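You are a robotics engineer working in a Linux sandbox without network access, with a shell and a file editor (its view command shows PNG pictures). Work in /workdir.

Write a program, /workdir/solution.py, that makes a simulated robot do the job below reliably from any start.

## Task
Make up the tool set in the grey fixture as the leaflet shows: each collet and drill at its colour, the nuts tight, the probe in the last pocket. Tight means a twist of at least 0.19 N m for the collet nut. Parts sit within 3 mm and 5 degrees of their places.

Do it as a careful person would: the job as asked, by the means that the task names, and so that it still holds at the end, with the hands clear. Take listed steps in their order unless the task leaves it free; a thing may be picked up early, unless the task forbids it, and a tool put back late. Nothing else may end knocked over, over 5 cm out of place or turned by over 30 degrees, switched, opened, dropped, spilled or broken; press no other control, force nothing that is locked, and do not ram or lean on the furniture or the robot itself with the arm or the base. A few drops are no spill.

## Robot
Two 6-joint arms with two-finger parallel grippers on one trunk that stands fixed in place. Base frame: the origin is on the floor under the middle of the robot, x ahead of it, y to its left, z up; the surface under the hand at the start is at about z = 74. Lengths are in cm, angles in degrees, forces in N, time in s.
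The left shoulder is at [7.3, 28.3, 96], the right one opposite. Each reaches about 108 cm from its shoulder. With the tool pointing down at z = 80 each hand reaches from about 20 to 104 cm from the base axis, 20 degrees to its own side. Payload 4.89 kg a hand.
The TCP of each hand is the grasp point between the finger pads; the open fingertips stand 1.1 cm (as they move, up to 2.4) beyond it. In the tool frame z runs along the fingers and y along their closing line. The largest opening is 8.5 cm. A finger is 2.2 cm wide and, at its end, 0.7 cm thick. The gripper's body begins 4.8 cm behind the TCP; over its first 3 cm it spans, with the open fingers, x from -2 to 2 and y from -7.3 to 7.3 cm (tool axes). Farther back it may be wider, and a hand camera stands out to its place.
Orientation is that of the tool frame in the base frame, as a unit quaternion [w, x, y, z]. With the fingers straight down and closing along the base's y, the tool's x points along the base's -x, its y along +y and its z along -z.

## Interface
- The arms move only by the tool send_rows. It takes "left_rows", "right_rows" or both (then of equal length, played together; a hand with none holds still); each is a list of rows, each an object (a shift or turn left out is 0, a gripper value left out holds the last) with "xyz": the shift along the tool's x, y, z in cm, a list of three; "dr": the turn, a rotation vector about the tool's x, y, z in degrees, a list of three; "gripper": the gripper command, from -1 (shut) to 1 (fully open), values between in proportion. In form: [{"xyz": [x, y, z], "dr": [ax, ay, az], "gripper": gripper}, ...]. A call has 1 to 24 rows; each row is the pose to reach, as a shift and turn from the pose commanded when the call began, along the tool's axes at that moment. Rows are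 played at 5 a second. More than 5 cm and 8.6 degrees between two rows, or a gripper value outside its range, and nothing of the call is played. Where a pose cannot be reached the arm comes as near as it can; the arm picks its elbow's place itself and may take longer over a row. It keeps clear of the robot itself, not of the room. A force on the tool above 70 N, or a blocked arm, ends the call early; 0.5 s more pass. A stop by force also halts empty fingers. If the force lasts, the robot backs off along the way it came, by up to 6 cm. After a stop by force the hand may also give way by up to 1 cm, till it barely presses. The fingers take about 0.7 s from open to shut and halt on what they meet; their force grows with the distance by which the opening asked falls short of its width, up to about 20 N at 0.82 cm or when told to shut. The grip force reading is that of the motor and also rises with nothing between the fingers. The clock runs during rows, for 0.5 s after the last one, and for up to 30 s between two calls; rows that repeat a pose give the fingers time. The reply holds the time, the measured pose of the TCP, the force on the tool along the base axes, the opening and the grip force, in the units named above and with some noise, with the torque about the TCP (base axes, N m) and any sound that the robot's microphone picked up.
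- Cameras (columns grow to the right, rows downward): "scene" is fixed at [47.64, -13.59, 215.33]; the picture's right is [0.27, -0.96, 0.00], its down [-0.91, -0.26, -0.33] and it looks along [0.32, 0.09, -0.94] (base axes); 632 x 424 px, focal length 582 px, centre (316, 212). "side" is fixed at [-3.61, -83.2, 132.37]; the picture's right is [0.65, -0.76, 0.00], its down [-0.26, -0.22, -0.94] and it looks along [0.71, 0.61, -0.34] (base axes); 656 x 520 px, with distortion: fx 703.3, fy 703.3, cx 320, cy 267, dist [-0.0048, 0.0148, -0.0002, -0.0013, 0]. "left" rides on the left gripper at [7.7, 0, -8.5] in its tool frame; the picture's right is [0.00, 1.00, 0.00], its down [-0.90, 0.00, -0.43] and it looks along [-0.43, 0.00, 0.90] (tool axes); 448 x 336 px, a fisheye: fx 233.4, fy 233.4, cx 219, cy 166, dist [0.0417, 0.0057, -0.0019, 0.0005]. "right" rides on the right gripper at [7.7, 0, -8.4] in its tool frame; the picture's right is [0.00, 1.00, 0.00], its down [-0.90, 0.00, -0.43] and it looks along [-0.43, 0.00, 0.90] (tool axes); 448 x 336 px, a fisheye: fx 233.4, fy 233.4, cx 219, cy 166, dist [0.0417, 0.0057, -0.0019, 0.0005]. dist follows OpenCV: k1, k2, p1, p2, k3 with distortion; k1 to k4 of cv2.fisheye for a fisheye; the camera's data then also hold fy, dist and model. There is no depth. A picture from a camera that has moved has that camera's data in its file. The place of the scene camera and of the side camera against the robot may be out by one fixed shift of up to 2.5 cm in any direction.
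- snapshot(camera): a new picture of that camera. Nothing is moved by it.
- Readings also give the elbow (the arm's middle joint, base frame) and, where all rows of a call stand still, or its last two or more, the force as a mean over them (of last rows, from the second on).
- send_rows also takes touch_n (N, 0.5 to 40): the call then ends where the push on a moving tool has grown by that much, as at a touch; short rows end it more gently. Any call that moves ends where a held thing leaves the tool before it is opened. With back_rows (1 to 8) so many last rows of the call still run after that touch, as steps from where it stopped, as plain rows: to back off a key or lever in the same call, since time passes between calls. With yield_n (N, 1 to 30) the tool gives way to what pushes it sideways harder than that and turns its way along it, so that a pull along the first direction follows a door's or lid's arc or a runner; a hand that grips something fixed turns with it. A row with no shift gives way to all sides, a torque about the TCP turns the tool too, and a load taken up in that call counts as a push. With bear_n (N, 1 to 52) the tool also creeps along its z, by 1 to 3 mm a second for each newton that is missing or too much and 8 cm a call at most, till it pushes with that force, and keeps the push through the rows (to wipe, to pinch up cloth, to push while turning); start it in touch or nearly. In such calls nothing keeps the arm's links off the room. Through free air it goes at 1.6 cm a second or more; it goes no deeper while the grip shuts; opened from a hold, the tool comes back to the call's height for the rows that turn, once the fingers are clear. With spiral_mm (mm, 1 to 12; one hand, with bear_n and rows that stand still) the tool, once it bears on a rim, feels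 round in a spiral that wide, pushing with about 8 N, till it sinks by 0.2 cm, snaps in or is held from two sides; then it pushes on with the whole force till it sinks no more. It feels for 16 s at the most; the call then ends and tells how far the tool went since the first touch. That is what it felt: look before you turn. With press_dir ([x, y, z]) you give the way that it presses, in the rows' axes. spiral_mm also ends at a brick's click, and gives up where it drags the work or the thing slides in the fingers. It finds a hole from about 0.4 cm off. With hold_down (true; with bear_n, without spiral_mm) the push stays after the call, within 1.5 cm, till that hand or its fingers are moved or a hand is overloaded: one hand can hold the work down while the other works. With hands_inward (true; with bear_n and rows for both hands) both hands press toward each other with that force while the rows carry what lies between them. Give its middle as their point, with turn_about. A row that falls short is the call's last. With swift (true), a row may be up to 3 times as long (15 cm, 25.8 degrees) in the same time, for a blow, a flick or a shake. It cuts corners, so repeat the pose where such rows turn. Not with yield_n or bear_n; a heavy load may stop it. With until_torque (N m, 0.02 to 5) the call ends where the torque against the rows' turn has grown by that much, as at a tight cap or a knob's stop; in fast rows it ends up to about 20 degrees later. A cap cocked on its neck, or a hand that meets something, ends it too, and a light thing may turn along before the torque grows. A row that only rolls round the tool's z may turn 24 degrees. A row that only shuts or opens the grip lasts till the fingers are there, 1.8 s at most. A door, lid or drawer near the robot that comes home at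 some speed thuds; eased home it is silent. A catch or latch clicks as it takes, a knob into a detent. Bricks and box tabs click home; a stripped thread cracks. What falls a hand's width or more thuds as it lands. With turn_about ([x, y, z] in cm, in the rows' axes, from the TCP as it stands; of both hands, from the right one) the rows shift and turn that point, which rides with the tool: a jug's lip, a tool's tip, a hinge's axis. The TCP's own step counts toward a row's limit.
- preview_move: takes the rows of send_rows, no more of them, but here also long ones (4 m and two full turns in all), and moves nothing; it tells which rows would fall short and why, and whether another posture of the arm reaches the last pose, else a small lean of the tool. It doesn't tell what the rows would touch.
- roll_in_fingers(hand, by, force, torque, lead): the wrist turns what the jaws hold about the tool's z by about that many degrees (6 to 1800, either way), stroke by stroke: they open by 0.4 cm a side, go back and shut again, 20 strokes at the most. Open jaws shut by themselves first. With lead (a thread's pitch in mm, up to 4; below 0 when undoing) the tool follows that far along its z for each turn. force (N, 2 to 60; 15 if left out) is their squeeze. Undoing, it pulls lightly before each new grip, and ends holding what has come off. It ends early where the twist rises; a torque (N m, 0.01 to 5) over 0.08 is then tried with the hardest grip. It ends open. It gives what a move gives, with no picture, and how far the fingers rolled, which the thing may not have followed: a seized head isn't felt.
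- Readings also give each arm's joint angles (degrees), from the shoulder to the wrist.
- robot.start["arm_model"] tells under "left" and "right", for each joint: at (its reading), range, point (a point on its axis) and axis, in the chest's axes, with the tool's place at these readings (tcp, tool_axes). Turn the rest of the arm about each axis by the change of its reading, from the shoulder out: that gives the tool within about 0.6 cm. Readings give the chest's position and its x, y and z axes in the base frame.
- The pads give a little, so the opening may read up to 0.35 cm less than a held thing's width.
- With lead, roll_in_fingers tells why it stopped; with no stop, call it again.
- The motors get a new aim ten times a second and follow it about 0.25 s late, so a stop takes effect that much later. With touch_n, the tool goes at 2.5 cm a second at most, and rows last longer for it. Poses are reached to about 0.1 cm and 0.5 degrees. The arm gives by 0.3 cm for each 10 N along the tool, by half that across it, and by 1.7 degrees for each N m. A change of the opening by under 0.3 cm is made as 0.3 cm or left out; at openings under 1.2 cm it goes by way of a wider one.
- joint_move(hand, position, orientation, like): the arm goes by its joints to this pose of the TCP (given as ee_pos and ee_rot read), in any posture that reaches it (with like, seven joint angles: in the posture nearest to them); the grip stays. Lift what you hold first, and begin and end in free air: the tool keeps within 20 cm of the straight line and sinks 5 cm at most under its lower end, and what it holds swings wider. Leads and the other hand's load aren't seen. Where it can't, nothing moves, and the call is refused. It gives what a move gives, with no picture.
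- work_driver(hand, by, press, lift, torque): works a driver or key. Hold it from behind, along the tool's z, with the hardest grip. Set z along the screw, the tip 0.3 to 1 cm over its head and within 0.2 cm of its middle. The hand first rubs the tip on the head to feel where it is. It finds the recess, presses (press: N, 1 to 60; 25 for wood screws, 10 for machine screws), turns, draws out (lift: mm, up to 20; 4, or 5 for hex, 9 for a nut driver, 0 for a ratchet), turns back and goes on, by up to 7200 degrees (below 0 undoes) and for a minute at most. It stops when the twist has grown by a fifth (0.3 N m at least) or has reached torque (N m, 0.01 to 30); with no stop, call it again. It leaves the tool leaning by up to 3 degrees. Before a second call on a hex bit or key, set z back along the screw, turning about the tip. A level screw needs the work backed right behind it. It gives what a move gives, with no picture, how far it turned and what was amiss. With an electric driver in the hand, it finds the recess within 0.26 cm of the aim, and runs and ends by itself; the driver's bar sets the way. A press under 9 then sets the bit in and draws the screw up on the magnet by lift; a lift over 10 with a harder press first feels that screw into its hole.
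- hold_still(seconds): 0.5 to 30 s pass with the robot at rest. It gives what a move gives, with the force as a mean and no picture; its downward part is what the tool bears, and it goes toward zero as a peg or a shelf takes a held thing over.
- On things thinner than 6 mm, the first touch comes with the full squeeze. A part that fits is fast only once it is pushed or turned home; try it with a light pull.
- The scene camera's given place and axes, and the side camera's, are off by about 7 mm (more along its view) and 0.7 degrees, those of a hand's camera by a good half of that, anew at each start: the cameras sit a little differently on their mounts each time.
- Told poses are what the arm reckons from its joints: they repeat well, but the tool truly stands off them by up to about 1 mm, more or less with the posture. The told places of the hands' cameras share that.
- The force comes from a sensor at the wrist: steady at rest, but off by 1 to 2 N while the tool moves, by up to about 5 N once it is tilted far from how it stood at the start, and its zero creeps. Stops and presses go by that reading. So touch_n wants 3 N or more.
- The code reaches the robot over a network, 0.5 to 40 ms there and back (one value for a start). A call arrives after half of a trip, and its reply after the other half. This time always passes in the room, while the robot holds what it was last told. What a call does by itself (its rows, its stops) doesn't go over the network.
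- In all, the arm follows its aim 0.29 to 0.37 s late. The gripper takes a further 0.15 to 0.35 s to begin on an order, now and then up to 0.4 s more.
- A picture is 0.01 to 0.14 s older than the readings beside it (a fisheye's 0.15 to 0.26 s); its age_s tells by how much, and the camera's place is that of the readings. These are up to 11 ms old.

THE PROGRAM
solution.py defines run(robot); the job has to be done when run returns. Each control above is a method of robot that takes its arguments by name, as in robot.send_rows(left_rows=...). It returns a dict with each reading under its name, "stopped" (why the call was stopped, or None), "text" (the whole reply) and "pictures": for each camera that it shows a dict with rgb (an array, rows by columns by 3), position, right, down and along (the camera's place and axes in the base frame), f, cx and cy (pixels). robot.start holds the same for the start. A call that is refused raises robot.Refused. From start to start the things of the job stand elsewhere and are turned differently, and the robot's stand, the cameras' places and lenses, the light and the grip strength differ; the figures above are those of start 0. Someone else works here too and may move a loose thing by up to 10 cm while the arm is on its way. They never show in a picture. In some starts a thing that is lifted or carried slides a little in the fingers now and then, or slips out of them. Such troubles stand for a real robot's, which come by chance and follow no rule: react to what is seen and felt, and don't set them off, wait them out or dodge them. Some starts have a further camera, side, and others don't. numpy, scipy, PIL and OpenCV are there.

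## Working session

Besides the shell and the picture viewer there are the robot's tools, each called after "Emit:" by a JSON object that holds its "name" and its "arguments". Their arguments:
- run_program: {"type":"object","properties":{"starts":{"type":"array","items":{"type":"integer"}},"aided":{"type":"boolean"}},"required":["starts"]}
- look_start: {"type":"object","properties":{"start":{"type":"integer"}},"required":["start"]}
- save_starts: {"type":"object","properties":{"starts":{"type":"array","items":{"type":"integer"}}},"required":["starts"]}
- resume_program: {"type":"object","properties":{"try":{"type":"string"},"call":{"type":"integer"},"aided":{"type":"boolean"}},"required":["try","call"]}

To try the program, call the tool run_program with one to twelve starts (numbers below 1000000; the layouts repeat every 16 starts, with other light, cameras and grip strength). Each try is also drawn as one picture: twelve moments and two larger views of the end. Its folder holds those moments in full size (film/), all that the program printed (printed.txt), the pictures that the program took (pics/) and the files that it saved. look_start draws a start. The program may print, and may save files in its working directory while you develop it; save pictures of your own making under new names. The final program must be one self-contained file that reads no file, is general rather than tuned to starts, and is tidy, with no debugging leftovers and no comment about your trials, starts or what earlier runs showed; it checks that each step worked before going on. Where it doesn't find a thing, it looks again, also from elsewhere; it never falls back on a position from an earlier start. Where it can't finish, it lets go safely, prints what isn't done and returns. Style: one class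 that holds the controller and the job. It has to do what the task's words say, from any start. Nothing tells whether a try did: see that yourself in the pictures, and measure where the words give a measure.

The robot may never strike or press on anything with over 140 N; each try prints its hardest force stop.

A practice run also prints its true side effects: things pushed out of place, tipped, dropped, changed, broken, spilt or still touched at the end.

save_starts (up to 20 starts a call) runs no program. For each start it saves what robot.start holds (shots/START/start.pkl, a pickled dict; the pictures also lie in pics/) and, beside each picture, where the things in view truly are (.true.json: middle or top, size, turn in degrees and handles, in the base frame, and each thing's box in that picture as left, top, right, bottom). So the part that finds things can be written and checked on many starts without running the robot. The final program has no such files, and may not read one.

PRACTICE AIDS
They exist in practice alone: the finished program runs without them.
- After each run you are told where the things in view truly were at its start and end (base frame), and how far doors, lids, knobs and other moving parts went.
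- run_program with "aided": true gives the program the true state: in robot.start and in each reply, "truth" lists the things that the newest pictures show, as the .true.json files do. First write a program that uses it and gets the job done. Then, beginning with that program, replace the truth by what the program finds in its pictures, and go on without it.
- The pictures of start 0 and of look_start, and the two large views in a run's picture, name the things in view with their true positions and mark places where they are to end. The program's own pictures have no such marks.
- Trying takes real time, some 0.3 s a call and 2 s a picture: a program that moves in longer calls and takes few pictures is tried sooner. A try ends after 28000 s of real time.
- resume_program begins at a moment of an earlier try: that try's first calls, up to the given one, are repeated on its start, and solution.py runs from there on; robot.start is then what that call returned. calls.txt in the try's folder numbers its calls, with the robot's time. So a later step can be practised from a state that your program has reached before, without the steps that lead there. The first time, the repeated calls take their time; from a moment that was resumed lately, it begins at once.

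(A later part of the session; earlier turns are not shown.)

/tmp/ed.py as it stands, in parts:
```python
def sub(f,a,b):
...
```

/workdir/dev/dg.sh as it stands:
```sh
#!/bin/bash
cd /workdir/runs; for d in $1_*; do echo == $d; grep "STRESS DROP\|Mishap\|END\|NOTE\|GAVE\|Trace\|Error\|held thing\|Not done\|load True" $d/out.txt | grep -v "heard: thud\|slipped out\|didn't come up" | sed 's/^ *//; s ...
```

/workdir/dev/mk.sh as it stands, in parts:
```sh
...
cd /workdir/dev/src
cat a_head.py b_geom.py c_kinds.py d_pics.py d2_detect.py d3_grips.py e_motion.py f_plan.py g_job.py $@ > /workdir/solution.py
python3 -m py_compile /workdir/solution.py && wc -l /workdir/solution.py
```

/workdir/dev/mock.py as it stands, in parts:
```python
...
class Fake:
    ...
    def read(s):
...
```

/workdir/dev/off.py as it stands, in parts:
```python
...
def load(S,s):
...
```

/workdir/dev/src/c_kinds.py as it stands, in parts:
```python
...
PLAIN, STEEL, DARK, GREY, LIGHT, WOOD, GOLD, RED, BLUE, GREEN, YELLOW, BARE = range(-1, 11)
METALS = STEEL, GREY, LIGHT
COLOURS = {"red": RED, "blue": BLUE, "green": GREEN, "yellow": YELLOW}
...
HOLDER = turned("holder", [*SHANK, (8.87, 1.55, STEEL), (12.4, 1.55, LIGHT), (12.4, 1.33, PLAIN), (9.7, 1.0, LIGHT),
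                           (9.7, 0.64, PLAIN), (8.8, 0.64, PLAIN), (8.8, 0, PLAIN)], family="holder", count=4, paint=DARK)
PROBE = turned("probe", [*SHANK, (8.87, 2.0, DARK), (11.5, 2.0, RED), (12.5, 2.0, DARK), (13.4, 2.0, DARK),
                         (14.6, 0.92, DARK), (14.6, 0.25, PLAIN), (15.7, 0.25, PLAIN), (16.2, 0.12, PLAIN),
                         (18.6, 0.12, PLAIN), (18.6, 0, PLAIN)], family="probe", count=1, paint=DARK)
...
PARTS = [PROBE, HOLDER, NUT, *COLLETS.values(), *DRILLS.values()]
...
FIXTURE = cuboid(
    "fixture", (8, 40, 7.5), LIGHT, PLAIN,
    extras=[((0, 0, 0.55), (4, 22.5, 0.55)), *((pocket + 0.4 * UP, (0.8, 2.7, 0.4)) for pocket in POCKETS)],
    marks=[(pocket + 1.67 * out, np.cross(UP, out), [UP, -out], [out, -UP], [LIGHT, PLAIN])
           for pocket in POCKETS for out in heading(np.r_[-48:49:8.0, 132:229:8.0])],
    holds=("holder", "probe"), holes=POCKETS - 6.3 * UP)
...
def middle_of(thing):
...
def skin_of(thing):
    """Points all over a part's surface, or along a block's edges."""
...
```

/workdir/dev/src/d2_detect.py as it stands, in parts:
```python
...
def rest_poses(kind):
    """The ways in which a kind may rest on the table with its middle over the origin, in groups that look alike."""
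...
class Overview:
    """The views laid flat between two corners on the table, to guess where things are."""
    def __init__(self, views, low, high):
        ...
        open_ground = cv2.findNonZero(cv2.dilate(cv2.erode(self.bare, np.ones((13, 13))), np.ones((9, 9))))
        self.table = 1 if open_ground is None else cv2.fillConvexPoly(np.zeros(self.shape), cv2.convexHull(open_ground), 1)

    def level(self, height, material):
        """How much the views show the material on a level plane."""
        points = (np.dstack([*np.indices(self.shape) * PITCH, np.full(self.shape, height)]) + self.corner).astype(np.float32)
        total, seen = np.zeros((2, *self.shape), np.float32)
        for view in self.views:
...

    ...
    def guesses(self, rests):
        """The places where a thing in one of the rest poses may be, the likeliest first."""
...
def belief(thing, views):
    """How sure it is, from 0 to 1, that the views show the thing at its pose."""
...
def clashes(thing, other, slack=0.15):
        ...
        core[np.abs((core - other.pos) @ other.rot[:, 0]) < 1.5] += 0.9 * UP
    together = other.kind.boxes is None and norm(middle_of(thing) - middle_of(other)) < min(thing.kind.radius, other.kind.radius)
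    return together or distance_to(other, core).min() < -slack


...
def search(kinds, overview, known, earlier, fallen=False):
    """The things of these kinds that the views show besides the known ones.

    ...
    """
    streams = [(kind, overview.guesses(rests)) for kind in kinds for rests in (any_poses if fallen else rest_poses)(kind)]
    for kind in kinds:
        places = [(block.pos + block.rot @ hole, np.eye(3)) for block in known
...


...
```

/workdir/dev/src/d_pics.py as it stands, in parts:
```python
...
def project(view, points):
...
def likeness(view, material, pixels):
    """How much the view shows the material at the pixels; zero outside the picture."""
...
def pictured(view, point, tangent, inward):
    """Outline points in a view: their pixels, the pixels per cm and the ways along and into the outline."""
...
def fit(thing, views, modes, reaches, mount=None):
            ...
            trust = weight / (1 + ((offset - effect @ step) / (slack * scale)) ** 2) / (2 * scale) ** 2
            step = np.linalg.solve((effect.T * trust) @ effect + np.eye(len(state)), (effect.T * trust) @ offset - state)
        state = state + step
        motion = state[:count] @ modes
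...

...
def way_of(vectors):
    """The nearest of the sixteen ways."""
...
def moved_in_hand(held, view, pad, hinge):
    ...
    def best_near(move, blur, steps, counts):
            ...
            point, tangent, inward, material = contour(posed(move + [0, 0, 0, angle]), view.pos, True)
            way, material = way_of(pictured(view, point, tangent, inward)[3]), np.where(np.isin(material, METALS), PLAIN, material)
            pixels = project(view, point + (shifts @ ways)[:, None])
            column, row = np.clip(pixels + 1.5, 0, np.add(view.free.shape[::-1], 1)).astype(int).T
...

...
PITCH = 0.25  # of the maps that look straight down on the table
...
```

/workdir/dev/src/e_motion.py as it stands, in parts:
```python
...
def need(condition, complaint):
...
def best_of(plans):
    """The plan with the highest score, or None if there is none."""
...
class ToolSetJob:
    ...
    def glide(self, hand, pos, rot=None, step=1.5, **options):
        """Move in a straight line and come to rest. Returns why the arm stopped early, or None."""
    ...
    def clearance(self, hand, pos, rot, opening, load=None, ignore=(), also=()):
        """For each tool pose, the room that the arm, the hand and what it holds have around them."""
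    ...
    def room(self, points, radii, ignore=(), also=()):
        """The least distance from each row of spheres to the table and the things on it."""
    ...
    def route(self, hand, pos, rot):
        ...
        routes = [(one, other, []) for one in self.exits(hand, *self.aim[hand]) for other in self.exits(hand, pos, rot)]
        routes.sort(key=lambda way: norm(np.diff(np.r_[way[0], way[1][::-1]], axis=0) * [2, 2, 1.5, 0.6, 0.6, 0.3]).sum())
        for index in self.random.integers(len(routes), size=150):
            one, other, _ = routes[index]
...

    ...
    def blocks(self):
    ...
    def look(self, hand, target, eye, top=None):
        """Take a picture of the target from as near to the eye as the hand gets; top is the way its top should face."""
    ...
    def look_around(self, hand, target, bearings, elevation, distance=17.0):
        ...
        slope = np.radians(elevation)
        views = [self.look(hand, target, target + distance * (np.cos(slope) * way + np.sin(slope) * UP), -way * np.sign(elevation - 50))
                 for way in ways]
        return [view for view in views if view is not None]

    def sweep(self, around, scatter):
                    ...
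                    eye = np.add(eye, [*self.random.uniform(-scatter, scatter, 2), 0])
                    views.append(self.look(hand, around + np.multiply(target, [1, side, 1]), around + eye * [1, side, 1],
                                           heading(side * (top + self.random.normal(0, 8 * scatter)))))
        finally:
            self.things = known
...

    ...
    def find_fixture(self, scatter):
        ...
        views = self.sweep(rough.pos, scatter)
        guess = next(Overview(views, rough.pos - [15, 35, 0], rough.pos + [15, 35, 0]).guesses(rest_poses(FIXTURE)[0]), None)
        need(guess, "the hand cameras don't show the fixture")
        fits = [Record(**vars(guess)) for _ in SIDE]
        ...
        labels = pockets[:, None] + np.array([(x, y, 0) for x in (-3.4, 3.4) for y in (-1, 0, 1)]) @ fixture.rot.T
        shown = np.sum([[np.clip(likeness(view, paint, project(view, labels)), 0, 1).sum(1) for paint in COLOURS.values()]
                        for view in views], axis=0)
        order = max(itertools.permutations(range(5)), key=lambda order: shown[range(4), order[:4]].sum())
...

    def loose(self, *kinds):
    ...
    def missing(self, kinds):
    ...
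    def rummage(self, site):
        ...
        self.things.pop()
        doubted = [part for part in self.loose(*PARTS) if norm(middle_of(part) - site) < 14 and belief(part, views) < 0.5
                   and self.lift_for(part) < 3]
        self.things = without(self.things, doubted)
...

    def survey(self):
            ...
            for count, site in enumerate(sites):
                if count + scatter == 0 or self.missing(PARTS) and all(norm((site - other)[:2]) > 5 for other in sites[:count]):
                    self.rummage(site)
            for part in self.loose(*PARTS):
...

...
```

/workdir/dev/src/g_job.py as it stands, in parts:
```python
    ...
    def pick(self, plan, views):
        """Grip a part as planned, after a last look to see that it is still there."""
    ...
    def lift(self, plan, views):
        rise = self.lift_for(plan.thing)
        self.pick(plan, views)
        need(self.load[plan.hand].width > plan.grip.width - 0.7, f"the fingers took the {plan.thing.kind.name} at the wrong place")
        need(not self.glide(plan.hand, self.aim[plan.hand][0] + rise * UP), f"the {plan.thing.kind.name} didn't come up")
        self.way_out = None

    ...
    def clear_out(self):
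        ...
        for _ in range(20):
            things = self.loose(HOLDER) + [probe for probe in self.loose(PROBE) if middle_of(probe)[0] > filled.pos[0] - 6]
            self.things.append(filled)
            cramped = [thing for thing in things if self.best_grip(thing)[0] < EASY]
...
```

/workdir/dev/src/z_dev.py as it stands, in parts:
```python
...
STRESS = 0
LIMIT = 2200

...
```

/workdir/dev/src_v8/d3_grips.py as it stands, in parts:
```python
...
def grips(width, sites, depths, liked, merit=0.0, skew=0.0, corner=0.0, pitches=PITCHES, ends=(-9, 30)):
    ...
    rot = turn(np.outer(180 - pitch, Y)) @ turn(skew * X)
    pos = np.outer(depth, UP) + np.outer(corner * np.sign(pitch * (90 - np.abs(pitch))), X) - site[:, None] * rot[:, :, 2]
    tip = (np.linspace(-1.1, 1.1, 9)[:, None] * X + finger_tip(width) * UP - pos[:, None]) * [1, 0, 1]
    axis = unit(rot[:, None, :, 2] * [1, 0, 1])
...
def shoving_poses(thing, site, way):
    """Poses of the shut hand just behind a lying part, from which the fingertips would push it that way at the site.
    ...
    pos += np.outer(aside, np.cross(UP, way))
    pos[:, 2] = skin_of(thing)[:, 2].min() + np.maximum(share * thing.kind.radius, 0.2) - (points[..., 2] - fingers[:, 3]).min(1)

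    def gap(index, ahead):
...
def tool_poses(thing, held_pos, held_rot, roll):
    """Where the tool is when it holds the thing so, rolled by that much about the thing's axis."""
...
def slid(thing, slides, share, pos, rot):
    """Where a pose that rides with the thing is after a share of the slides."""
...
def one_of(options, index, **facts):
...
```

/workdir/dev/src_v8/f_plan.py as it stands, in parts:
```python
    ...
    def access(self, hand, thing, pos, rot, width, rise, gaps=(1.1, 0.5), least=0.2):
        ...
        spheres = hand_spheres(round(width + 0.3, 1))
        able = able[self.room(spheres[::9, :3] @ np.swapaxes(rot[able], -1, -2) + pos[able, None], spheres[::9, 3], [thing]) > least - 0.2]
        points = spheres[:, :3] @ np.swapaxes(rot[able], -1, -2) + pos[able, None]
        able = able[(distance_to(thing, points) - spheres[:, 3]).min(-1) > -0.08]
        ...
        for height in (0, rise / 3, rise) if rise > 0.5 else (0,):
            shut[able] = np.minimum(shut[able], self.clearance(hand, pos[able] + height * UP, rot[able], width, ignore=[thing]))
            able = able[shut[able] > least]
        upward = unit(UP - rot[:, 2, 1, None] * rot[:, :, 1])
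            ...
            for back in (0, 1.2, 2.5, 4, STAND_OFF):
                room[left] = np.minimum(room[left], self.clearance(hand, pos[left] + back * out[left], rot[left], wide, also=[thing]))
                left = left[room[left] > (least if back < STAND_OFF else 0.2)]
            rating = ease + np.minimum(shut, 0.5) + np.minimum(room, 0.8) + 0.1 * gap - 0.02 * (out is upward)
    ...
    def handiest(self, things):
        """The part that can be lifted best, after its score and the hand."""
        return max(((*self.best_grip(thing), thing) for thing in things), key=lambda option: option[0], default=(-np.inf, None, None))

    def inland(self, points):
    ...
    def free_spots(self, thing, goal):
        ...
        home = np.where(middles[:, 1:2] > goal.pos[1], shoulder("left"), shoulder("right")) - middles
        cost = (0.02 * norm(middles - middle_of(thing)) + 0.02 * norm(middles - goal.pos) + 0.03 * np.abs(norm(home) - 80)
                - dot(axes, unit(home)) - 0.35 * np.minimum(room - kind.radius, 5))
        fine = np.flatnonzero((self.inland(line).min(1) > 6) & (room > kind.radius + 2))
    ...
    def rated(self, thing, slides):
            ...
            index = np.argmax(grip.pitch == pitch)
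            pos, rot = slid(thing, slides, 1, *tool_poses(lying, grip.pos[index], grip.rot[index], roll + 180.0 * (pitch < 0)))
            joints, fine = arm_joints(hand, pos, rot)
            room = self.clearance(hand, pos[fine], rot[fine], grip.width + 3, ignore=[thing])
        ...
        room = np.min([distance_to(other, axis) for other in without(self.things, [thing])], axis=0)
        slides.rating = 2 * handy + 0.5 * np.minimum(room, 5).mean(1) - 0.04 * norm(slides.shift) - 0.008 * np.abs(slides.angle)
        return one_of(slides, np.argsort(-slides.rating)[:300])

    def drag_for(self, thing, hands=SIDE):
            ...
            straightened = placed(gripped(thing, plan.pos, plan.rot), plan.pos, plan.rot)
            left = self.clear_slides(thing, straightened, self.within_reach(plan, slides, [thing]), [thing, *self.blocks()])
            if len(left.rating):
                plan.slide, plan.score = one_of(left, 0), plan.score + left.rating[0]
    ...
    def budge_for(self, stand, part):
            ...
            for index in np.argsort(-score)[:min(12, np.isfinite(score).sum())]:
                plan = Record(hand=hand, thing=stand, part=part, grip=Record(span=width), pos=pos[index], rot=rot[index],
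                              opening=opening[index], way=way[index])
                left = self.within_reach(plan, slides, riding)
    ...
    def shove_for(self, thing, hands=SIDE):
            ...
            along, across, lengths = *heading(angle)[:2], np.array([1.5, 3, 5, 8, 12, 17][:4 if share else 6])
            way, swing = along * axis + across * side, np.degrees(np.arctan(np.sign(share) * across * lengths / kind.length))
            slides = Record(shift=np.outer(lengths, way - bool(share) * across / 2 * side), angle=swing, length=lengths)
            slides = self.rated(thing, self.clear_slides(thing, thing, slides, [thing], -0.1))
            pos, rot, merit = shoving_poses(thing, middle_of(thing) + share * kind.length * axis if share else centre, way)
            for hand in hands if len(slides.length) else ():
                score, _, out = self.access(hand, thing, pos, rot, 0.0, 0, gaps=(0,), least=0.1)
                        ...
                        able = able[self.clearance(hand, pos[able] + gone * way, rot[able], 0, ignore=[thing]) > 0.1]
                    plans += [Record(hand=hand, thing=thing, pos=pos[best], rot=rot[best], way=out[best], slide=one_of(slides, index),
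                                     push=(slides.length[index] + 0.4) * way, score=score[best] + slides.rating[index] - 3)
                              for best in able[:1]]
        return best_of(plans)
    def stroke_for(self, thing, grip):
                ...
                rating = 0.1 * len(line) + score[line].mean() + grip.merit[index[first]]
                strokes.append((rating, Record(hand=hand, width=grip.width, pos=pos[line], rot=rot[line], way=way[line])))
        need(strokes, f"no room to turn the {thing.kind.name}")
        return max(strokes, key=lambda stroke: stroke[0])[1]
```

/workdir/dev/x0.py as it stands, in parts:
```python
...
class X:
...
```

```bash
cd /workdir/dev; cp -r src src_v9; python3 - <<'E'
from ed import *
sub('d2_detect.py','''        self.table = 1 if open_ground is None else cv2.fillConvexPoly(np.zeros(self.shape), cv2.convexHull(open_ground), 1)
''','''        self.table = 1
        if open_ground is not None:
            self.table = cv2.fillConvexPoly(np.zeros(self.shape), cv2.convexHull(open_ground), 1)
''')
sub('d2_detect.py','''        points = (np.dstack([*np.indices(self.shape) * PITCH, np.full(self.shape, height)]) + self.corner).astype(np.float32)
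''','''        points = np.float32(np.dstack([*np.indices(self.shape) * PITCH, np.full(self.shape, height)]) + self.corner)
''')
sub('d2_detect.py','''    together = other.kind.boxes is None and norm(middle_of(thing) - middle_of(other)) < min(thing.kind.radius, other.kind.radius)
''','''    apart = norm(middle_of(thing) - middle_of(other))
    together = other.kind.boxes is None and apart < min(thing.kind.radius, other.kind.radius)
''')
sub('d2_detect.py','''    streams = [(kind, overview.guesses(rests)) for kind in kinds for rests in (any_poses if fallen else rest_poses)(kind)]
''','''    poses = any_poses if fallen else rest_poses
    streams = [(kind, overview.guesses(rests)) for kind in kinds for rests in poses(kind)]
''')
sub('d3_grips.py','''    pos = np.outer(depth, UP) + np.outer(corner * np.sign(pitch * (90 - np.abs(pitch))), X) - site[:, None] * rot[:, :, 2]
''','''    aside = corner * np.sign(pitch * (90 - np.abs(pitch)))
    pos = np.outer(depth, UP) + np.outer(aside, X) - site[:, None] * rot[:, :, 2]
''')
sub('d3_grips.py','''    pos[:, 2] = skin_of(thing)[:, 2].min() + np.maximum(share * thing.kind.radius, 0.2) - (points[..., 2] - fingers[:, 3]).min(1)
''','''    lowest = (points[..., 2] - fingers[:, 3]).min(1)
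    pos[:, 2] = skin_of(thing)[:, 2].min() + np.maximum(share * thing.kind.radius, 0.2) - lowest
''')
sub('d_pics.py','''            step = np.linalg.solve((effect.T * trust) @ effect + np.eye(len(state)), (effect.T * trust) @ offset - state)
''','''            trusted = effect.T * trust
            step = np.linalg.solve(trusted @ effect + np.eye(len(state)), trusted @ offset - state)
''')
sub('d_pics.py','''way, material = way_of(pictured(view, point, tangent, inward)[3]), np.where(np.isin(material, METALS), PLAIN, material)
''','''way = way_of(pictured(view, point, tangent, inward)[3])
            material = np.where(np.isin(material, METALS), PLAIN, material)
''')
sub('e_motion.py','''        routes.sort(key=lambda way: norm(np.diff(np.r_[way[0], way[1][::-1]], axis=0) * [2, 2, 1.5, 0.6, 0.6, 0.3]).sum())
''','''        weights = [2, 2, 1.5, 0.6, 0.6, 0.3]
        routes.sort(key=lambda way: norm(np.diff(np.r_[way[0], way[1][::-1]], axis=0) * weights).sum())
''')
sub('e_motion.py','''        views = [self.look(hand, target, target + distance * (np.cos(slope) * way + np.sin(slope) * UP), -way * np.sign(elevation - 50))
                 for way in ways]
''','''        eyes = target + distance * (np.cos(slope) * ways + np.sin(slope) * UP)
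        views = [self.look(hand, target, eye, -way * np.sign(elevation - 50)) for eye, way in zip(eyes, ways)]
''')
sub('e_motion.py','''                    views.append(self.look(hand, around + np.multiply(target, [1, side, 1]), around + eye * [1, side, 1],
                                           heading(side * (top + self.random.normal(0, 8 * scatter)))))
''','''                    top = heading(side * (top + self.random.normal(0, 8 * scatter)))
                    views.append(self.look(hand, *(around + np.multiply([target, eye], [1, side, 1])), top))
''')
sub('e_motion.py','''        guess = next(Overview(views, rough.pos - [15, 35, 0], rough.pos + [15, 35, 0]).guesses(rest_poses(FIXTURE)[0]), None)
''','''        overview = Overview(views, rough.pos - [15, 35, 0], rough.pos + [15, 35, 0])
        guess = next(overview.guesses(rest_poses(FIXTURE)[0]), None)
''')
sub('e_motion.py','''                if count + scatter == 0 or self.missing(PARTS) and all(norm((site - other)[:2]) > 5 for other in sites[:count]):
''','''                fresh = all(norm((site - other)[:2]) > 5 for other in sites[:count])
                if count + scatter == 0 or fresh and self.missing(PARTS):
''')
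sub('f_plan.py','''        able = able[self.room(spheres[::9, :3] @ np.swapaxes(rot[able], -1, -2) + pos[able, None], spheres[::9, 3], [thing]) > least - 0.2]
''','''        points = spheres[::9, :3] @ np.swapaxes(rot[able], -1, -2) + pos[able, None]
        able = able[self.room(points, spheres[::9, 3], [thing]) > least - 0.2]
''')
sub('f_plan.py','''            shut[able] = np.minimum(shut[able], self.clearance(hand, pos[able] + height * UP, rot[able], width, ignore=[thing]))
''','''            there = self.clearance(hand, pos[able] + height * UP, rot[able], width, ignore=[thing])
            shut[able] = np.minimum(shut[able], there)
''')
sub('f_plan.py','''                room[left] = np.minimum(room[left], self.clearance(hand, pos[left] + back * out[left], rot[left], wide, also=[thing]))
''','''                there = self.clearance(hand, pos[left] + back * out[left], rot[left], wide, also=[thing])
                room[left] = np.minimum(room[left], there)
''')
sub('f_plan.py','''        return max(((*self.best_grip(thing), thing) for thing in things), key=lambda option: option[0], default=(-np.inf, None, None))
''','''        options = [(*self.best_grip(thing), thing) for thing in things]
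        return max(options, key=lambda option: option[0], default=(-np.inf, None, None))
''')
sub('f_plan.py','''        cost = (0.02 * norm(middles - middle_of(thing)) + 0.02 * norm(middles - goal.pos) + 0.03 * np.abs(norm(home) - 80)
                - dot(axes''','''        cost = (0.02 * norm(middles - middle_of(thing)) + 0.02 * norm(middles - goal.pos)
                + 0.03 * np.abs(norm(home) - 80) - dot(axes''')
sub('f_plan.py','''            pos, rot = slid(thing, slides, 1, *tool_poses(lying, grip.pos[index], grip.rot[index], roll + 180.0 * (pitch < 0)))
''','''            pos, rot = tool_poses(lying, grip.pos[index], grip.rot[index], roll + 180.0 * (pitch < 0))
            pos, rot = slid(thing, slides, 1, pos, rot)
''')
sub('f_plan.py','''        slides.rating = 2 * handy + 0.5 * np.minimum(room, 5).mean(1) - 0.04 * norm(slides.shift) - 0.008 * np.abs(slides.angle)
''','''        effort = 0.04 * norm(slides.shift) + 0.008 * np.abs(slides.angle)
        slides.rating = 2 * handy + 0.5 * np.minimum(room, 5).mean(1) - effort
''')
sub('f_plan.py','''            left = self.clear_slides(thing, straightened, self.within_reach(plan, slides, [thing]), [thing, *self.blocks()])
''','''            left = self.within_reach(plan, slides, [thing])
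            left = self.clear_slides(thing, straightened, left, [thing, *self.blocks()])
''')
sub('f_plan.py','''pos=pos[index], rot=rot[index],
                              opening''','''pos=pos[index],
                              rot=rot[index], opening''')
sub('f_plan.py','''            way, swing = along * axis + across * side, np.degrees(np.arctan(np.sign(share) * across * lengths / kind.length))
''','''            way = along * axis + across * side
            swing = np.degrees(np.arctan(np.sign(share) * across * lengths / kind.length))
''')
sub('f_plan.py','''            pos, rot, merit = shoving_poses(thing, middle_of(thing) + share * kind.length * axis if share else centre, way)
''','''            site = middle_of(thing) + share * kind.length * axis if share else centre
            pos, rot, merit = shoving_poses(thing, site, way)
''')
sub('f_plan.py','''way=out[best], slide=one_of(slides, index),
                                     push=(slides.length[index] + 0.4) * way, score=score[best] + slides.rating[index] - 3)
                              for best in able[:1]]''','''way=out[best],
                                     slide=one_of(slides, index), push=(slides.length[index] + 0.4) * way,
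                                     score=score[best] + slides.rating[index] - 3) for best in able[:1]]''')
sub('f_plan.py','''                strokes.append((rating, Record(hand=hand, width=grip.width, pos=pos[line], rot=rot[line], way=way[line])))
''','''                strokes.append(Record(hand=hand, width=grip.width, pos=pos[line], rot=rot[line], way=way[line],
                                      score=rating))
''')
sub('f_plan.py','return max(strokes, key=lambda stroke: stroke[0])[1]','return best_of(strokes)')
sub('g_job.py','''        rise = self.lift_for(plan.thing)
        self.pick(plan, views)
        need(self.load[plan.hand].width > plan.grip.width - 0.7, f"the fingers took the {plan.thing.kind.name} at the wrong place")
        need(not self.glide(plan.hand, self.aim[plan.hand][0] + rise * UP), f"the {plan.thing.kind.name} didn't come up")
''','''        hand, name, rise = plan.hand, plan.thing.kind.name, self.lift_for(plan.thing)
        self.pick(plan, views)
        need(self.load[hand].width > plan.grip.width - 0.7, f"the fingers took the {name} at the wrong place")
        need(not self.glide(hand, self.aim[hand][0] + rise * UP), f"the {name} didn't come up")
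''')
sub('g_job.py','''            things = self.loose(HOLDER) + [probe for probe in self.loose(PROBE) if middle_of(probe)[0] > filled.pos[0] - 6]
''','''            things = self.loose(HOLDER) + [part for part in self.loose(PROBE) if middle_of(part)[0] > filled.pos[0] - 6]
''')
sub('c_kinds.py','''(8.8, 0, PLAIN)], family="holder"''','''(8.8, 0, PLAIN)],
                family="holder"''')
sub('e_motion.py','''        shown = np.sum([[np.clip(likeness(view, paint, project(view, labels)), 0, 1).sum(1) for paint in COLOURS.values()]
                        for view in views], axis=0)''','''        shown = np.sum([[np.clip(likeness(view, paint, project(view, labels)), 0, 1).sum(1)
                         for paint in COLOURS.values()] for view in views], axis=0)''')
sub('e_motion.py','''        doubted = [part for part in self.loose(*PARTS) if norm(middle_of(part) - site) < 14 and belief(part, views) < 0.5
                   and self''','''        doubted = [part for part in self.loose(*PARTS)
                   if norm(middle_of(part) - site) < 14 and belief(part, views) < 0.5 and self''')
E
python3 - <<'E'
import glob,re,ast
def wrap(line):
    st=[];c=[];q=None
    for i,ch in enumerate(line):
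        if q:
            if ch==q:q=None
            continue
        if ch in '"\'': q=ch
        elif ch in '([{': st.append(i)
        elif ch in ')]}': st and st.pop()
        elif ch==' ' and st and i<=120:
            kw=re.match(r'(for|if) ',line[i+1:])
            if (line[i-1]==',' or kw) and st[-1]+1+len(line)-i-1<=120 and not re.search(r'for \w+,$',line[:i]):
                c.append((-len(st),2*bool(kw and kw[1]=='if' and ' for ' in line[:i])+bool(kw),-i if kw else i,i,st[-1]+1))
    if not c: print('NO',line); return line
    *_,i,k=max(c); r=line[:i]+'\n'+' '*k+line[i+1:]; print(r); return r
for f in sorted(glob.glob('/workdir/dev/src/[a-g]*.py')):
    open(f+'.n','w').write('\n'.join(wrap(l) if len(l)>120 else l for l in open(f).read().split('\n')))
import os
a=''.join(open(f).read() for f in sorted(glob.glob('/workdir/dev/src/[a-g]*.py'),key=lambda f:f.replace('d_p','d1')))
b=''.join(open(f+'.n').read() for f in sorted(glob.glob('/workdir/dev/src/[a-g]*.py'),key=lambda f:f.replace('d_p','d1')))
assert ast.dump(ast.parse(a))==ast.dump(ast.parse(b))
for f in glob.glob('/workdir/dev/src/*.n'): os.rename(f,f[:-2])
E
cd ..; dev/mk.sh; awk 'length>120' solution.py
```

```text
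    shown = [view for view in views
             if thing.kind.boxes is not None or in_sight(view, points, project(view, points)).any()]
        hints = [thing for thing in fitted
                 if thing.kind is kind and not any(clashes(thing, other, 0.7) for other in found)]
TAPS = sorted(itertools.product(0.16 * np.arange(-3, 4), (0, 0.14, -0.14)),
              key=lambda tap: np.hypot(tap[0], 2 * tap[1]))
            legs = [np.linspace(a, b, int(np.abs((b - a) * [3, 3, 2, 1, 1, 0.6]).max() / 3) + 2)
                    for a, b in zip(stops, stops[1:])]
        fixture = Record(kind=FIXTURE, pos=(fits[0].pos + fits[1].pos) / 2,
                         rot=frame(UP, fits[0].rot[:, 0] + fits[1].rot[:, 0]))
        views = [self.look(hand_for(site), site + 3 * UP, site + 28 * UP + 11 * way)
                 for way in heading(np.arange(0, 360, 60.0))]
        tops = [block.pos[2] + block.kind.length for block in self.blocks()
                if distance_to(block, thing.pos + 0.2 * UP) < 0]
        ends = [slid(thing, slides, 1, thing.pos + end * kind.length * thing.rot[:, 2], thing.rot)[0]
                for end in (0.2, 0.7)]
        lines += [(end, sense * (90 + np.sign(end) * slant))
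                  for end in (-0.46, 0.42) for sense in (1, -1) for slant in (0, 60) if kind.length > 4]
        self.load[hand] = Record(**vars(gripped(thing, *self.pose(hand))), width=width, thing=thing,
                                 home=Record(**vars(thing)))
        need(self.travel(stroke.hand, start + STAND_OFF * stroke.way[0], stroke.rot[0]),
             f"no way to the {part.kind.name}")
2048 /workdir/solution.py
```

```bash
cd /workdir; cp -r dev/src dev/src_v10; sed -i 's/^LIMIT = 2200/LIMIT = 2000/' dev/src/z_dev.py; dev/mk.sh z_dev.py; grep -n "^ADOPT\|^STRESS\|^RESUME" solution.py
```

```text
2195 /workdir/solution.py
2051:RESUME = None
2052:ADOPT = None
2053:STRESS = 0
```

Emit:
{"name": "run_program", "arguments": {"starts": [96,97,98,99,100,101]}}

```text
start 96: the program ran to its end; ended at 5289 s after 2001 calls; force stops 0; side effects: none; picture: runs/035_start96/film.png
truly, at the start (base frame, cm): collet holder middle [106.5, 30.6, 76.2], turned 78.0 degrees; red-topped collet middle [77.4, 5.5, 76.2], turned -90.0 degrees; red-banded drill middle [77.5, -13.3, 79.0], turned -92.0 degrees; collet holder middle [94.4, 23.9, 76.3], turned -75.0 degrees; blue-topped collet middle [81.7, 19.1, 75.7], turned -152.0 degrees; blue-banded drill middle [77.0, -23.3, 79.2], turned -92.0 degrees; collet holder middle [87.5, 41.2, 76.2], turned -91.0 degrees; green-topped collet middle [72.5, -1.9, 75.1], turned -97.0 degrees; green-banded drill middle [77.7, -8.3, 79.5], turned -92.0 degrees; collet holder middle [88.2, -27.1, 76.2], turned -1.0 degrees; yellow-topped collet middle [83.4, 4.8, 75.7], turned 6.0 degrees; yellow-banded drill middle [77.3, -18.3, 79.7], turned -92.0 degrees; setting probe middle [103.5, -37.5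, 76.1], turned 57.0 degrees; collet nut middle [68.1, 13.6, 75.1], turned 124.0 degrees; collet nut middle [68.0, 3.1, 75.1], turned -85.0 degrees; collet nut middle [70.0, -9.2, 75.1], turned -86.0 degrees
truly, at the end (base frame, cm): collet holder middle [114.9, 27.2, 76.2], turned 91.0 degrees; red-topped collet middle [90.0, 12.9, 86.5], turned -83.0 degrees; red-banded drill middle [90.0, 12.9, 88.0], turned -55.0 degrees; collet holder middle [90.0, 12.9, 81.0], turned -92.0 degrees; blue-topped collet middle [90.0, 4.9, 86.5], turned -169.0 degrees; blue-banded drill middle [90.0, 4.9, 88.2], turned -79.0 degrees; collet holder middle [90.0, 4.9, 81.0], turned -92.0 degrees; green-topped collet middle [90.0, -3.0, 86.5], turned 13.0 degrees; green-banded drill middle [90.0, -3.0, 88.5], turned -88.0 degrees; collet holder middle [90.0, -3.0, 81.0], turned -92.0 degrees; yellow-topped collet middle [83.4, 4.8, 75.7], turned 6.0 degrees; yellow-banded drill middle [77.3, -18.3, 79.7], turned -92.0 degrees; setting probe middle [90.0, -19.1, 84.1], turned -88.0 degrees; collet nut middle [90.0, 12.9, 87.3], turned 122.0 degrees; collet nut middle [90.0, 4.9, 87.3], turned -71.0 degrees; collet nut middle [90.0, -3.0, 87.3], turned -96.0 degrees

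start 97: the program ran to its end; ended at 5936 s after 2001 calls; force stops 0; side effects: tool holder0 on the floor; tool collet2 is still touched; picture: runs/035_start97/film.png
truly, at the start (base frame, cm): collet holder middle [81.3, 44.5, 76.2], turned 10.0 degrees; red-topped collet middle [82.5, 12.0, 76.2], turned -90.0 degrees; red-banded drill middle [84.1, -7.5, 79.0], turned -87.0 degrees; collet holder middle [75.0, 25.6, 76.2], turned -67.0 degrees; blue-topped collet middle [86.8, 22.5, 75.7], turned 151.0 degrees; blue-banded drill middle [84.6, -17.5, 79.2], turned -87.0 degrees; collet holder middle [96.2, 27.7, 76.1], turned -112.0 degrees; green-topped collet middle [74.4, 0.2, 75.7], turned 112.0 degrees; green-banded drill middle [83.8, -2.5, 79.5], turned -87.0 degrees; collet holder middle [83.0, -42.1, 76.2], turned -20.0 degrees; yellow-topped collet middle [76.6, 6.2, 75.7], turned -112.0 degrees; yellow-banded drill middle [84.4, -12.5, 79.7], turned -87.0 degrees; setting probe middle [101.8, -39.3, 76.1], turned -116.0 degrees; collet nut middle [71.4, 16.8, 75.1], turned 173.0 degrees; collet nut middle [70.5, 5.7, 75.1], turned -84.0 degrees; collet nut middle [71.2, -6.2, 75.1], turned -94.0 degrees
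truly, at the end (base frame, cm): collet holder middle [121.7, 71.8, 2.3], turned 87.0 degrees; red-topped collet middle [95.0, 18.0, 86.5], turned -89.0 degrees; red-banded drill middle [84.1, -7.5, 79.0], turned -87.0 degrees; collet holder middle [95.0, 10.1, 81.0], turned -91.0 degrees; blue-topped collet middle [95.1, 10.1, 86.5], turned 143.0 degrees; blue-banded drill middle [84.6, -17.5, 79.2], turned -87.0 degrees; collet holder middle [95.0, 18.0, 81.0], turned -91.0 degrees; green-topped collet middle [95.0, 2.1, 86.5], turned 113.0 degrees; green-banded drill middle [83.8, -2.5, 79.5], turned -87.0 degrees; collet holder middle [95.0, 2.1, 81.0], turned -91.0 degrees; yellow-topped collet middle [76.6, 6.2, 75.7], turned -112.0 degrees; yellow-banded drill middle [84.4, -12.5, 79.7], turned -87.0 degrees; setting probe middle [101.8, -39.3, 76.1], turned -116.0 degrees; collet nut middle [71.4, 16.8, 75.1], turned 173.0 degrees; collet nut middle [70.5, 5.7, 75.1], turned -84.0 degrees; collet nut middle [71.2, -6.2, 75.1], turned -94.0 degrees

start 98: the program ran to its end; ended at 2820 s after 1159 calls; force stops 0; side effects: none; picture: runs/035_start98/film.png
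truly, at the start (base frame, cm): collet holder middle [83.3, 35.0, 76.2], turned 154.0 degrees; red-topped collet middle [82.8, -0.8, 75.7], turned 139.0 degrees; red-banded drill middle [79.7, -20.8, 79.0], turned -100.0 degrees; collet holder middle [63.4, 22.5, 76.2], turned -117.0 degrees; blue-topped collet middle [79.1, 17.5, 75.7], turned 76.0 degrees; blue-banded drill middle [77.9, -30.6, 79.2], turned -100.0 degrees; collet holder middle [90.4, 17.1, 76.2], turned 162.0 degrees; green-topped collet middle [79.0, -8.7, 75.7], turned 107.0 degrees; green-banded drill middle [80.6, -15.9, 79.5], turned -100.0 degrees; collet holder middle [78.2, -52.0, 76.2], turned 44.0 degrees; yellow-topped collet middle [84.3, 4.6, 75.7], turned 152.0 degrees; yellow-banded drill middle [78.8, -25.7, 79.7], turned -100.0 degrees; setting probe middle [96.5, -41.2, 76.1], turned -93.0 degrees; collet nut middle [68.2, 3.5, 75.1], turned 6.0 degrees; collet nut middle [66.9, -4.6, 75.1], turned -46.0 degrees; collet nut middle [70.1, -14.3, 75.1], turned -71.0 degrees
truly, at the end (base frame, cm): collet holder middle [90.0, 8.0, 81.0], turned -92.0 degrees; red-topped collet middle [90.0, 8.0, 86.5], turned 145.0 degrees; red-banded drill middle [90.0, 8.0, 88.0], turned -139.0 degrees; collet holder middle [90.0, 0.0, 81.0], turned -92.0 degrees; blue-topped collet middle [90.0, 0.0, 86.5], turned 42.0 degrees; blue-banded drill middle [90.0, 0.0, 88.2], turned -74.0 degrees; collet holder middle [90.0, -15.9, 81.0], turned -92.0 degrees; green-topped collet middle [90.0, -8.1, 86.5], turned 109.0 degrees; green-banded drill middle [90.0, -8.1, 88.5], turned -95.0 degrees; collet holder middle [90.0, -8.1, 81.0], turned 88.0 degrees; yellow-topped collet middle [90.0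, -16.0, 86.5], turned 166.0 degrees; yellow-banded drill middle [90.0, -16.0, 88.7], turned -102.0 degrees; setting probe middle [90.0, -24.0, 84.1], turned -91.0 degrees; collet nut middle [90.0, 8.0, 87.3], turned 10.0 degrees; collet nut middle [90.0, 0.0, 87.3], turned -23.0 degrees; collet nut middle [90.0, -8.1, 87.3], turned -33.0 degrees

start 99: the program ran to its end; ended at 5466 s after 2001 calls; force stops 0; side effects: tool drill1 on the floor; picture: runs/035_start99/film.png
truly, at the start (base frame, cm): collet holder middle [74.4, -1.8, 76.2], turned 179.0 degrees; red-topped collet middle [87.2, -15.2, 75.7], turned -35.0 degrees; red-banded drill middle [82.5, -38.0, 79.0], turned -90.0 degrees; collet holder middle [83.4, 19.0, 76.2], turned -28.0 degrees; blue-topped collet middle [87.9, -4.4, 75.7], turned 30.0 degrees; blue-banded drill middle [82.5, -48.0, 79.2], turned -90.0 degrees; collet holder middle [103.2, -19.1, 76.2], turned 54.0 degrees; green-topped collet middle [78.4, -18.2, 75.7], turned -1.0 degrees; green-banded drill middle [82.5, -33.0, 79.5], turned -90.0 degrees; collet holder middle [76.7, -49.2, 76.2], turned 24.0 degrees; yellow-topped collet middle [77.9, -7.6, 75.7], turned -60.0 degrees; yellow-banded drill middle [82.5, -43.0, 79.7], turned -90.0 degrees; setting probe middle [83.4, -54.0, 76.6], turned -96.0 degrees; collet nut middle [71.6, -9.2, 75.1], turned 55.0 degrees; collet nut middle [66.9, -31.3, 75.1], turned -48.0 degrees; collet nut middle [76.0, -34.0, 75.1], turned -100.0 degrees
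truly, at the end (base frame, cm): collet holder middle [95.0, -12.0, 81.0], turned -91.0 degrees; red-topped collet middle [95.0, -12.0, 86.5], turned -29.0 degrees; red-banded drill middle [95.1, -12.0, 88.0], turned -76.0 degrees; collet holder middle [95.0, -28.0, 81.0], turned -91.0 degrees; blue-topped collet middle [95.0, -20.0, 86.5], turned 15.0 degrees; blue-banded drill middle [41.4, 10.1, 0.4], turned -158.0 degrees; collet holder middle [95.0, -36.0, 81.0], turned -91.0 degrees; green-topped collet middle [95.1, -28.0, 86.5], turned -5.0 degrees; green-banded drill middle [95.1, -28.0, 88.5], turned -90.0 degrees; collet holder middle [95.0, -20.0, 81.0], turned -91.0 degrees; yellow-topped collet middle [94.9, -36.0, 86.5], turned -70.0 degrees; yellow-banded drill middle [94.9, -36.0, 88.7], turned -82.0 degrees; setting probe middle [83.0, -54.1, 76.2], turned -80.0 degrees; collet nut middle [71.6, -9.2, 75.1], turned 55.0 degrees; collet nut middle [66.9, -31.3, 75.1], turned -48.0 degrees; collet nut middle [76.0, -34.0, 75.1], turned -100.0 degrees

start 100: the program ran to its end; ended at 2850 s after 1201 calls; force stops 0; side effects: none; picture: runs/035_start100/film.png
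truly, at the start (base frame, cm): collet holder middle [101.3, 21.0, 76.2], turned 83.0 degrees; red-topped collet middle [81.3, 10.5, 76.2], turned -84.0 degrees; red-banded drill middle [82.3, -10.7, 79.0], turned -89.0 degrees; collet holder middle [85.0, 39.1, 80.6], turned -179.0 degrees; blue-topped collet middle [79.2, 29.3, 75.7], turned -129.0 degrees; blue-banded drill middle [82.4, -20.7, 79.2], turned -89.0 degrees; collet holder middle [87.3, 51.2, 76.2], turned 72.0 degrees; green-topped collet middle [84.8, 0.6, 75.7], turned 177.0 degrees; green-banded drill middle [82.2, -5.7, 79.5], turned -89.0 degrees; collet holder middle [82.8, -42.2, 76.2], turned 0.0 degrees; yellow-topped collet middle [80.8, 15.4, 76.2], turned -84.0 degrees; yellow-banded drill middle [82.3, -15.7, 79.7], turned -89.0 degrees; setting probe middle [95.3, -24.2, 76.2], turned 86.0 degrees; collet nut middle [72.7, 19.7, 75.1], turned -68.0 degrees; collet nut middle [73.1, 8.5, 75.1], turned -139.0 degrees; collet nut middle [69.5, -1.6, 75.1], turned -17.0 degrees
truly, at the end (base frame, cm): collet holder middle [95.0, 2.1, 81.0], turned -92.0 degrees; red-topped collet middle [95.0, 18.0, 86.5], turned -64.0 degrees; red-banded drill middle [95.0, 18.0, 88.0], turned -105.0 degrees; collet holder middle [95.0, 18.0, 81.0], turned 88.0 degrees; blue-topped collet middle [95.0, 9.9, 86.5], turned -146.0 degrees; blue-banded drill middle [95.1, 9.9, 88.2], turned -113.0 degrees; collet holder middle [95.0, 9.9, 81.0], turned -92.0 degrees; green-topped collet middle [95.0, 2.1, 86.5], turned -158.0 degrees; green-banded drill middle [95.0, 2.1, 88.5], turned -81.0 degrees; collet holder middle [95.0, -5.9, 81.0], turned -92.0 degrees; yellow-topped collet middle [95.0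, -6.0, 86.5], turned -97.0 degrees; yellow-banded drill middle [95.0, -6.0, 88.7], turned -83.0 degrees; setting probe middle [95.0, -13.9, 84.1], turned -90.0 degrees; collet nut middle [95.0, 18.0, 87.3], turned -69.0 degrees; collet nut middle [95.0, 9.9, 87.3], turned -124.0 degrees; collet nut middle [95.0, -5.9, 87.3], turned -18.0 degrees

start 101: the program ran to its end; ended at 2038 s after 805 calls; force stops 0; side effects: none; picture: runs/035_start101/film.png
truly, at the start (base frame, cm): collet holder middle [64.8, 28.9, 76.2], turned -73.0 degrees; red-topped collet middle [82.0, 13.0, 75.7], turned 36.0 degrees; red-banded drill middle [78.1, -9.1, 79.0], turned -91.0 degrees; collet holder middle [84.8, 42.6, 76.2], turned -20.0 degrees; blue-topped collet middle [83.8, 27.6, 75.7], turned -83.0 degrees; blue-banded drill middle [77.8, -19.1, 79.2], turned -91.0 degrees; collet holder middle [68.7, 44.6, 76.2], turned 148.0 degrees; green-topped collet middle [77.2, 1.5, 75.1], turned -7.0 degrees; green-banded drill middle [78.2, -4.1, 79.5], turned -91.0 degrees; collet holder middle [75.7, -44.8, 76.2], turned -177.0 degrees; yellow-topped collet middle [71.7, 22.8, 75.7], turned -3.0 degrees; yellow-banded drill middle [78.0, -14.1, 79.7], turned -91.0 degrees; setting probe middle [103.7, -32.7, 76.1], turned 52.0 degrees; collet nut middle [70.1, 12.3, 75.1], turned -112.0 degrees; collet nut middle [66.4, 4.5, 75.1], turned -39.0 degrees; collet nut middle [66.7, -3.0, 75.1], turned -70.0 degrees
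truly, at the end (base frame, cm): collet holder middle [90.0, 10.0, 81.0], turned -92.0 degrees; red-topped collet middle [90.0, 18.0, 86.5], turned 43.0 degrees; red-banded drill middle [90.0, 18.0, 88.0], turned -107.0 degrees; collet holder middle [90.0, -5.9, 81.0], turned -92.0 degrees; blue-topped collet middle [90.0, 10.0, 86.5], turned 171.0 degrees; blue-banded drill middle [90.0, 10.0, 88.2], turned -77.0 degrees; collet holder middle [90.0, 18.0, 81.0], turned -92.0 degrees; green-topped collet middle [90.0, 2.0, 86.5], turned 102.0 degrees; green-banded drill middle [90.0, 2.0, 88.5], turned -86.0 degrees; collet holder middle [90.0, 2.0, 81.0], turned -92.0 degrees; yellow-topped collet middle [90.0, -6.0, 86.5], turned -23.0 degrees; yellow-banded drill middle [90.0, -5.9, 88.7], turned -87.0 degrees; setting probe middle [90.0, -14.0, 84.1], turned -91.0 degrees; collet nut middle [90.0, 18.0, 87.3], turned -106.0 degrees; collet nut middle [90.0, 10.0, 87.3], turned -25.0 degrees; collet nut middle [90.0, 2.0, 87.3], turned -43.0 degrees
```

```bash
cd /workdir; dev/dg.sh 035
```

```text
== 035_start100
Mishap: the red drill isn't at its place.
Mishap: the probe can't be put down as it is held.
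END calls 1201 sim 2850.1 real 2147 cpu 381 mem 400
3 0.06 0.52] 3 0.27 0.32]  0.24  0.34] 8 0.11 0.3 ] 
== 035_start101
END calls 805 sim 2037.6 real 1521 cpu 230 mem 396
-0.    0.42]  0.05  0.44] 5 0.03 0.61]  0.03  0.45] 
== 035_start96
Mishap: the holder isn't where it was.
     22 Mishap: no grip on the holder.
Traceback (most recent call last):
END calls 2001 sim 5286.2 real 4578 cpu 1659 mem 544
 0.13  0.84]  0.03  0.42] 2 0.02 0.51] 
== 035_start97
Mishap: the fingers missed the holder.
#369 SLIP
      2 Mishap: the holder isn't where it was.
      5 Mishap: no holder is to be seen.
Traceback (most recent call last):
END calls 2001 sim 5931.6 real 5935 cpu 3202 mem 705

== 035_start98
#543 SLIP
      2 Mishap: the fingers missed the probe.
END calls 1159 sim 2819.7 real 2143 cpu 426 mem 399
 0.17  0.66]  0.04  0.79] -0.    0.36]  0.24  0.65] 
== 035_start99
#470 SLIP
      6 Mishap: no blue drill is to be seen.
Traceback (most recent call last):
END calls 2001 sim 5455.5 real 4781 cpu 2041 mem 549
```

```bash
cd /workdir/runs; for s in 96 97 99; do echo "=== $s"; n=$(grep -n "Mishap" 035_start$s/out.txt | head -1 | cut -d: -f1); [ $s = 97 ] && n=$(grep -n "Mishap" 035_start$s/out.txt | sed -n 2p | cut -d: -f1); sed -n "$((n-26)),$((n+14))p" 035_start$s/out.txt | grep -v "feel\|stroke_for" | cut -c1-210; done
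```

```text
=== 96
#0 t0 survey 
    take_stock #45 cpu44 [] missing []
    rack[81.05 29.02 81.5 ]t0 b0.84
    rack[ 81.06 -35.07  81.5 ]t0 b0.81
    drill block[ 77.4  -15.87  77.4 ]t0 b0.85
    tray[77.38  8.03 75.4 ]t0 b0.95
    probe[103.61 -37.57  75.96]t91 b0.73
    holder[106.55  30.51  76.03]t92 b0.78
    holder[87.53 41.26 76.02]t90 b0.77
    holder[94.5  24.02 76.16]t91 b0.68
    nut[70.03 -9.22 74.91]t3 b0.93
    nut[68.    3.13 74.92]t3 b0.92
    nut[ 69.51 -17.85  74.97]t2 b0.90
    blue collet[81.69 19.18 75.84]t2 b0.88
    nut[68.18 13.62 74.96]t3 b0.84
    holder[ 88.12 -27.24  76.13]t92 b0.58
    red collet[77.35  5.56 76.37]t3 b0.79
    green collet[72.59 -1.9  75.16]t90 b0.72
    yellow collet[83.49  4.85 75.96]t4 b0.60
    yellow drill[ 77.27 -18.36  79.79]t1 b0.73
    red drill[ 77.5  -13.38  79.05]t0 b0.83
    green drill[77.75 -8.37 79.56]t1 b0.69
    blue drill[ 77.09 -23.36  79.31]t1 b0.72
#45 t103 drag left holder[106.55  30.51  76.36]t92
  #51 refind holder[106.55  30.51  76.36]t92 b-0.00 n2
  #51 TROUBLE in inspect: the holder isn't where it was
Mishap: the holder isn't where it was.
#51 t146 let_go 
#51 t146 survey 
    take_stock #94 cpu129 [] missing []
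    holder[115.05  27.11  75.93]t92 b0.72
    rummage #107 cpu130 [[106.55  30.51  76.36]] missing []
#107 t272 drag left holder[94.49 24.01 76.28]t91
  #114 refind holder[94.48 24.   76.25]t90 b0.61 n2
  #114 t314 pick plan(left holder[94.48 24.   76.25]t90 z[ 0.3   0.08 -0.95] cam0.3 w2.35 o4.6 s4.76) slide[6.06 0.56]0.0 [_,_]
    #117 refind holder[94.48 24.01 76.25]t90 b0.56 n1
    #117 refind holder[94.47 24.   76.25]t90 b0.59 n3
  #122 stopped in row 4 (left hand): the force on the tool change
  -> release holder[100.6   24.56  76.25]t90
  #130 refind holder[100.54  24.55  76.26]t90 b0.71 n2
#130 t356 drag right holder[ 88.12 -27.24  76.34]t92
=== 97
  #314 stopped in row 16 (left hand): the force on the tool chang
  #320 stopped in row 4 (left hand): the torque grew by the amoun
  #325 stopped in row 15 (left hand): the force on the tool chang
  #336 stopped in row 19 (left hand): the force on the tool chang
#337 t860 fill yellow holder
  #337 t860 stage left holder[81.3  44.35 76.27]t90 holder[94.97 -6.08 81.8 ]t0 8.40
    #343 refind holder[81.18 44.33 76.28]t91 b0.69 n2
    #343 t873 pick plan(left holder[81.18 44.33 76.28]t91 z[-0.24 -0.17 -0.96] cam0.3 w4.60 o6.8 s2.17) [_,_]
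      #346 refind holder[81.27 44.35 76.28]t91 b0.64 n1
      #346 refind holder[81.2  44.33 76.28]t91 b0.66 n3
    #353 load False holder[80.02 64.95 79.19]t90 w4.56
    #354 stopped in row 11 (left hand): the force on the tool chang
    -> release holder[80.09 64.93 76.39]t90
  #361 refind holder[79.92 64.6  76.28]t91 b0.69 n2
  #361 t911 pick plan(left holder[79.92 64.6  76.28]t91 z[ 0.71 -0.01 -0.7 ] cam0.7 w4.60 o6.8 s2.00) [_,_]
    #364 refind holder[79.89 64.54 76.28]t91 b0.77 n1
    #364 refind holder[79.91 64.57 76.28]t91 b0.71 n3
  #368 t924 lower left holder[94.97 -6.08 81.8 ]t0 8.40
    #369 stopped in row 8 (left hand): the held thing left the tool
    #369 NOTE heard: thud
    #369 TROUBLE in carry: the holder slipped out
Mishap: the holder slipped out.
#369 t926 let_go 
  #370 NOTE heard: thud, thud
#371 t930 review yellow holder
#377 t950 survey 
    take_stock #421 cpu216 [] missing ['holder']
      truth []
    rummage #435 cpu266 [[86.59 54.62 90.27]] missing ['holder']
      truth []
    rummage #447 cpu314 [[99.22 26.76 77.66]] missing []
    holder[96.85 -6.8  84.33]t122 b0.47
#447 t1129 fill yellow holder
  #447 t1129 stage right holder[96.85 -6.8  84.33]t122 holder[94.97 -6.08 81.8 ]t0 8.40
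    #456 refind holder[96.66 -6.34 84.37]t123 b0.14 n2
=== 99
    -> release yellow collet[ 94.95 -36.02  87.63]t0
  -> lower yellow collet[ 94.95 -36.02  87.63]t0
  #421 stopped in row 22 (right hand): the force on the tool chan
#422 t1116 fill red red drill
  #427 refind red collet[ 95.05 -11.97  86.57]t0 b0.90 n2
  #433 refind red drill[ 82.48 -38.    79.  ]t0 b0.76 n2
  #433 t1145 pick plan(right red drill[ 82.48 -38.    79.  ]t0 z[ 0.64  0.   -0.77] cam-0.6 w0.60 o2.8 s2.81) [_,_]
    #436 refind red drill[ 82.55 -38.02  79.  ]t0 b0.74 n1
    #436 refind red drill[ 82.49 -38.01  79.  ]t0 b0.76 n3
  #440 t1161 lower right red drill[ 95.02 -11.99  88.  ]t0 7.00
    #442 load False red drill[ 95.05 -11.99  94.96]t0 w0.61
    -> release red drill[ 95.03 -11.99  87.99]t0
  -> lower red drill[ 95.03 -11.99  87.99]t0
  #449 stopped in row 17 (right hand): the force on the tool chan
#450 t1184 fill blue blue drill
  #456 refind blue collet[ 95.06 -19.98  86.55]t0 b0.93 n2
  #462 refind blue drill[ 82.45 -47.99  79.25]t0 b0.61 n2
  #462 t1215 pick plan(right blue drill[ 82.45 -47.99  79.25]t0 z[ 0.64  0.   -0.77] cam-0.6 w0.80 o3.0 s2.79) [_,_]
    #465 refind blue drill[ 82.46 -48.03  79.25]t0 b0.82 n1
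    #465 refind blue drill[ 82.45 -47.99  79.25]t0 b0.68 n3
  #469 t1229 lower right blue drill[ 95.03 -19.99  88.25]t0 7.00
    #470 stopped in row 8 (right hand): the held thing left the too
    #470 NOTE heard: thud
    #470 TROUBLE in carry: the blue drill slipped out
Mishap: the blue drill slipped out.
#470 t1232 let_go 
  #471 NOTE heard: thud, thud
#472 t1235 review blue blue drill
#477 t1249 survey 
    take_stock #522 cpu266 [] missing ['blue drill']
    probe[ 83.06 -54.19  76.3 ]t93 b0.57
      truth []
    rummage #534 cpu298 [[ 91.67 -21.69  99.76]] missing ['blue drill']
      truth []
    take_stock #578 cpu323 [] missing ['blue drill']
      truth []
    rummage #590 cpu351 [[ 91.67 -21.69  99.76]] missing ['blue drill']
      truth []
```

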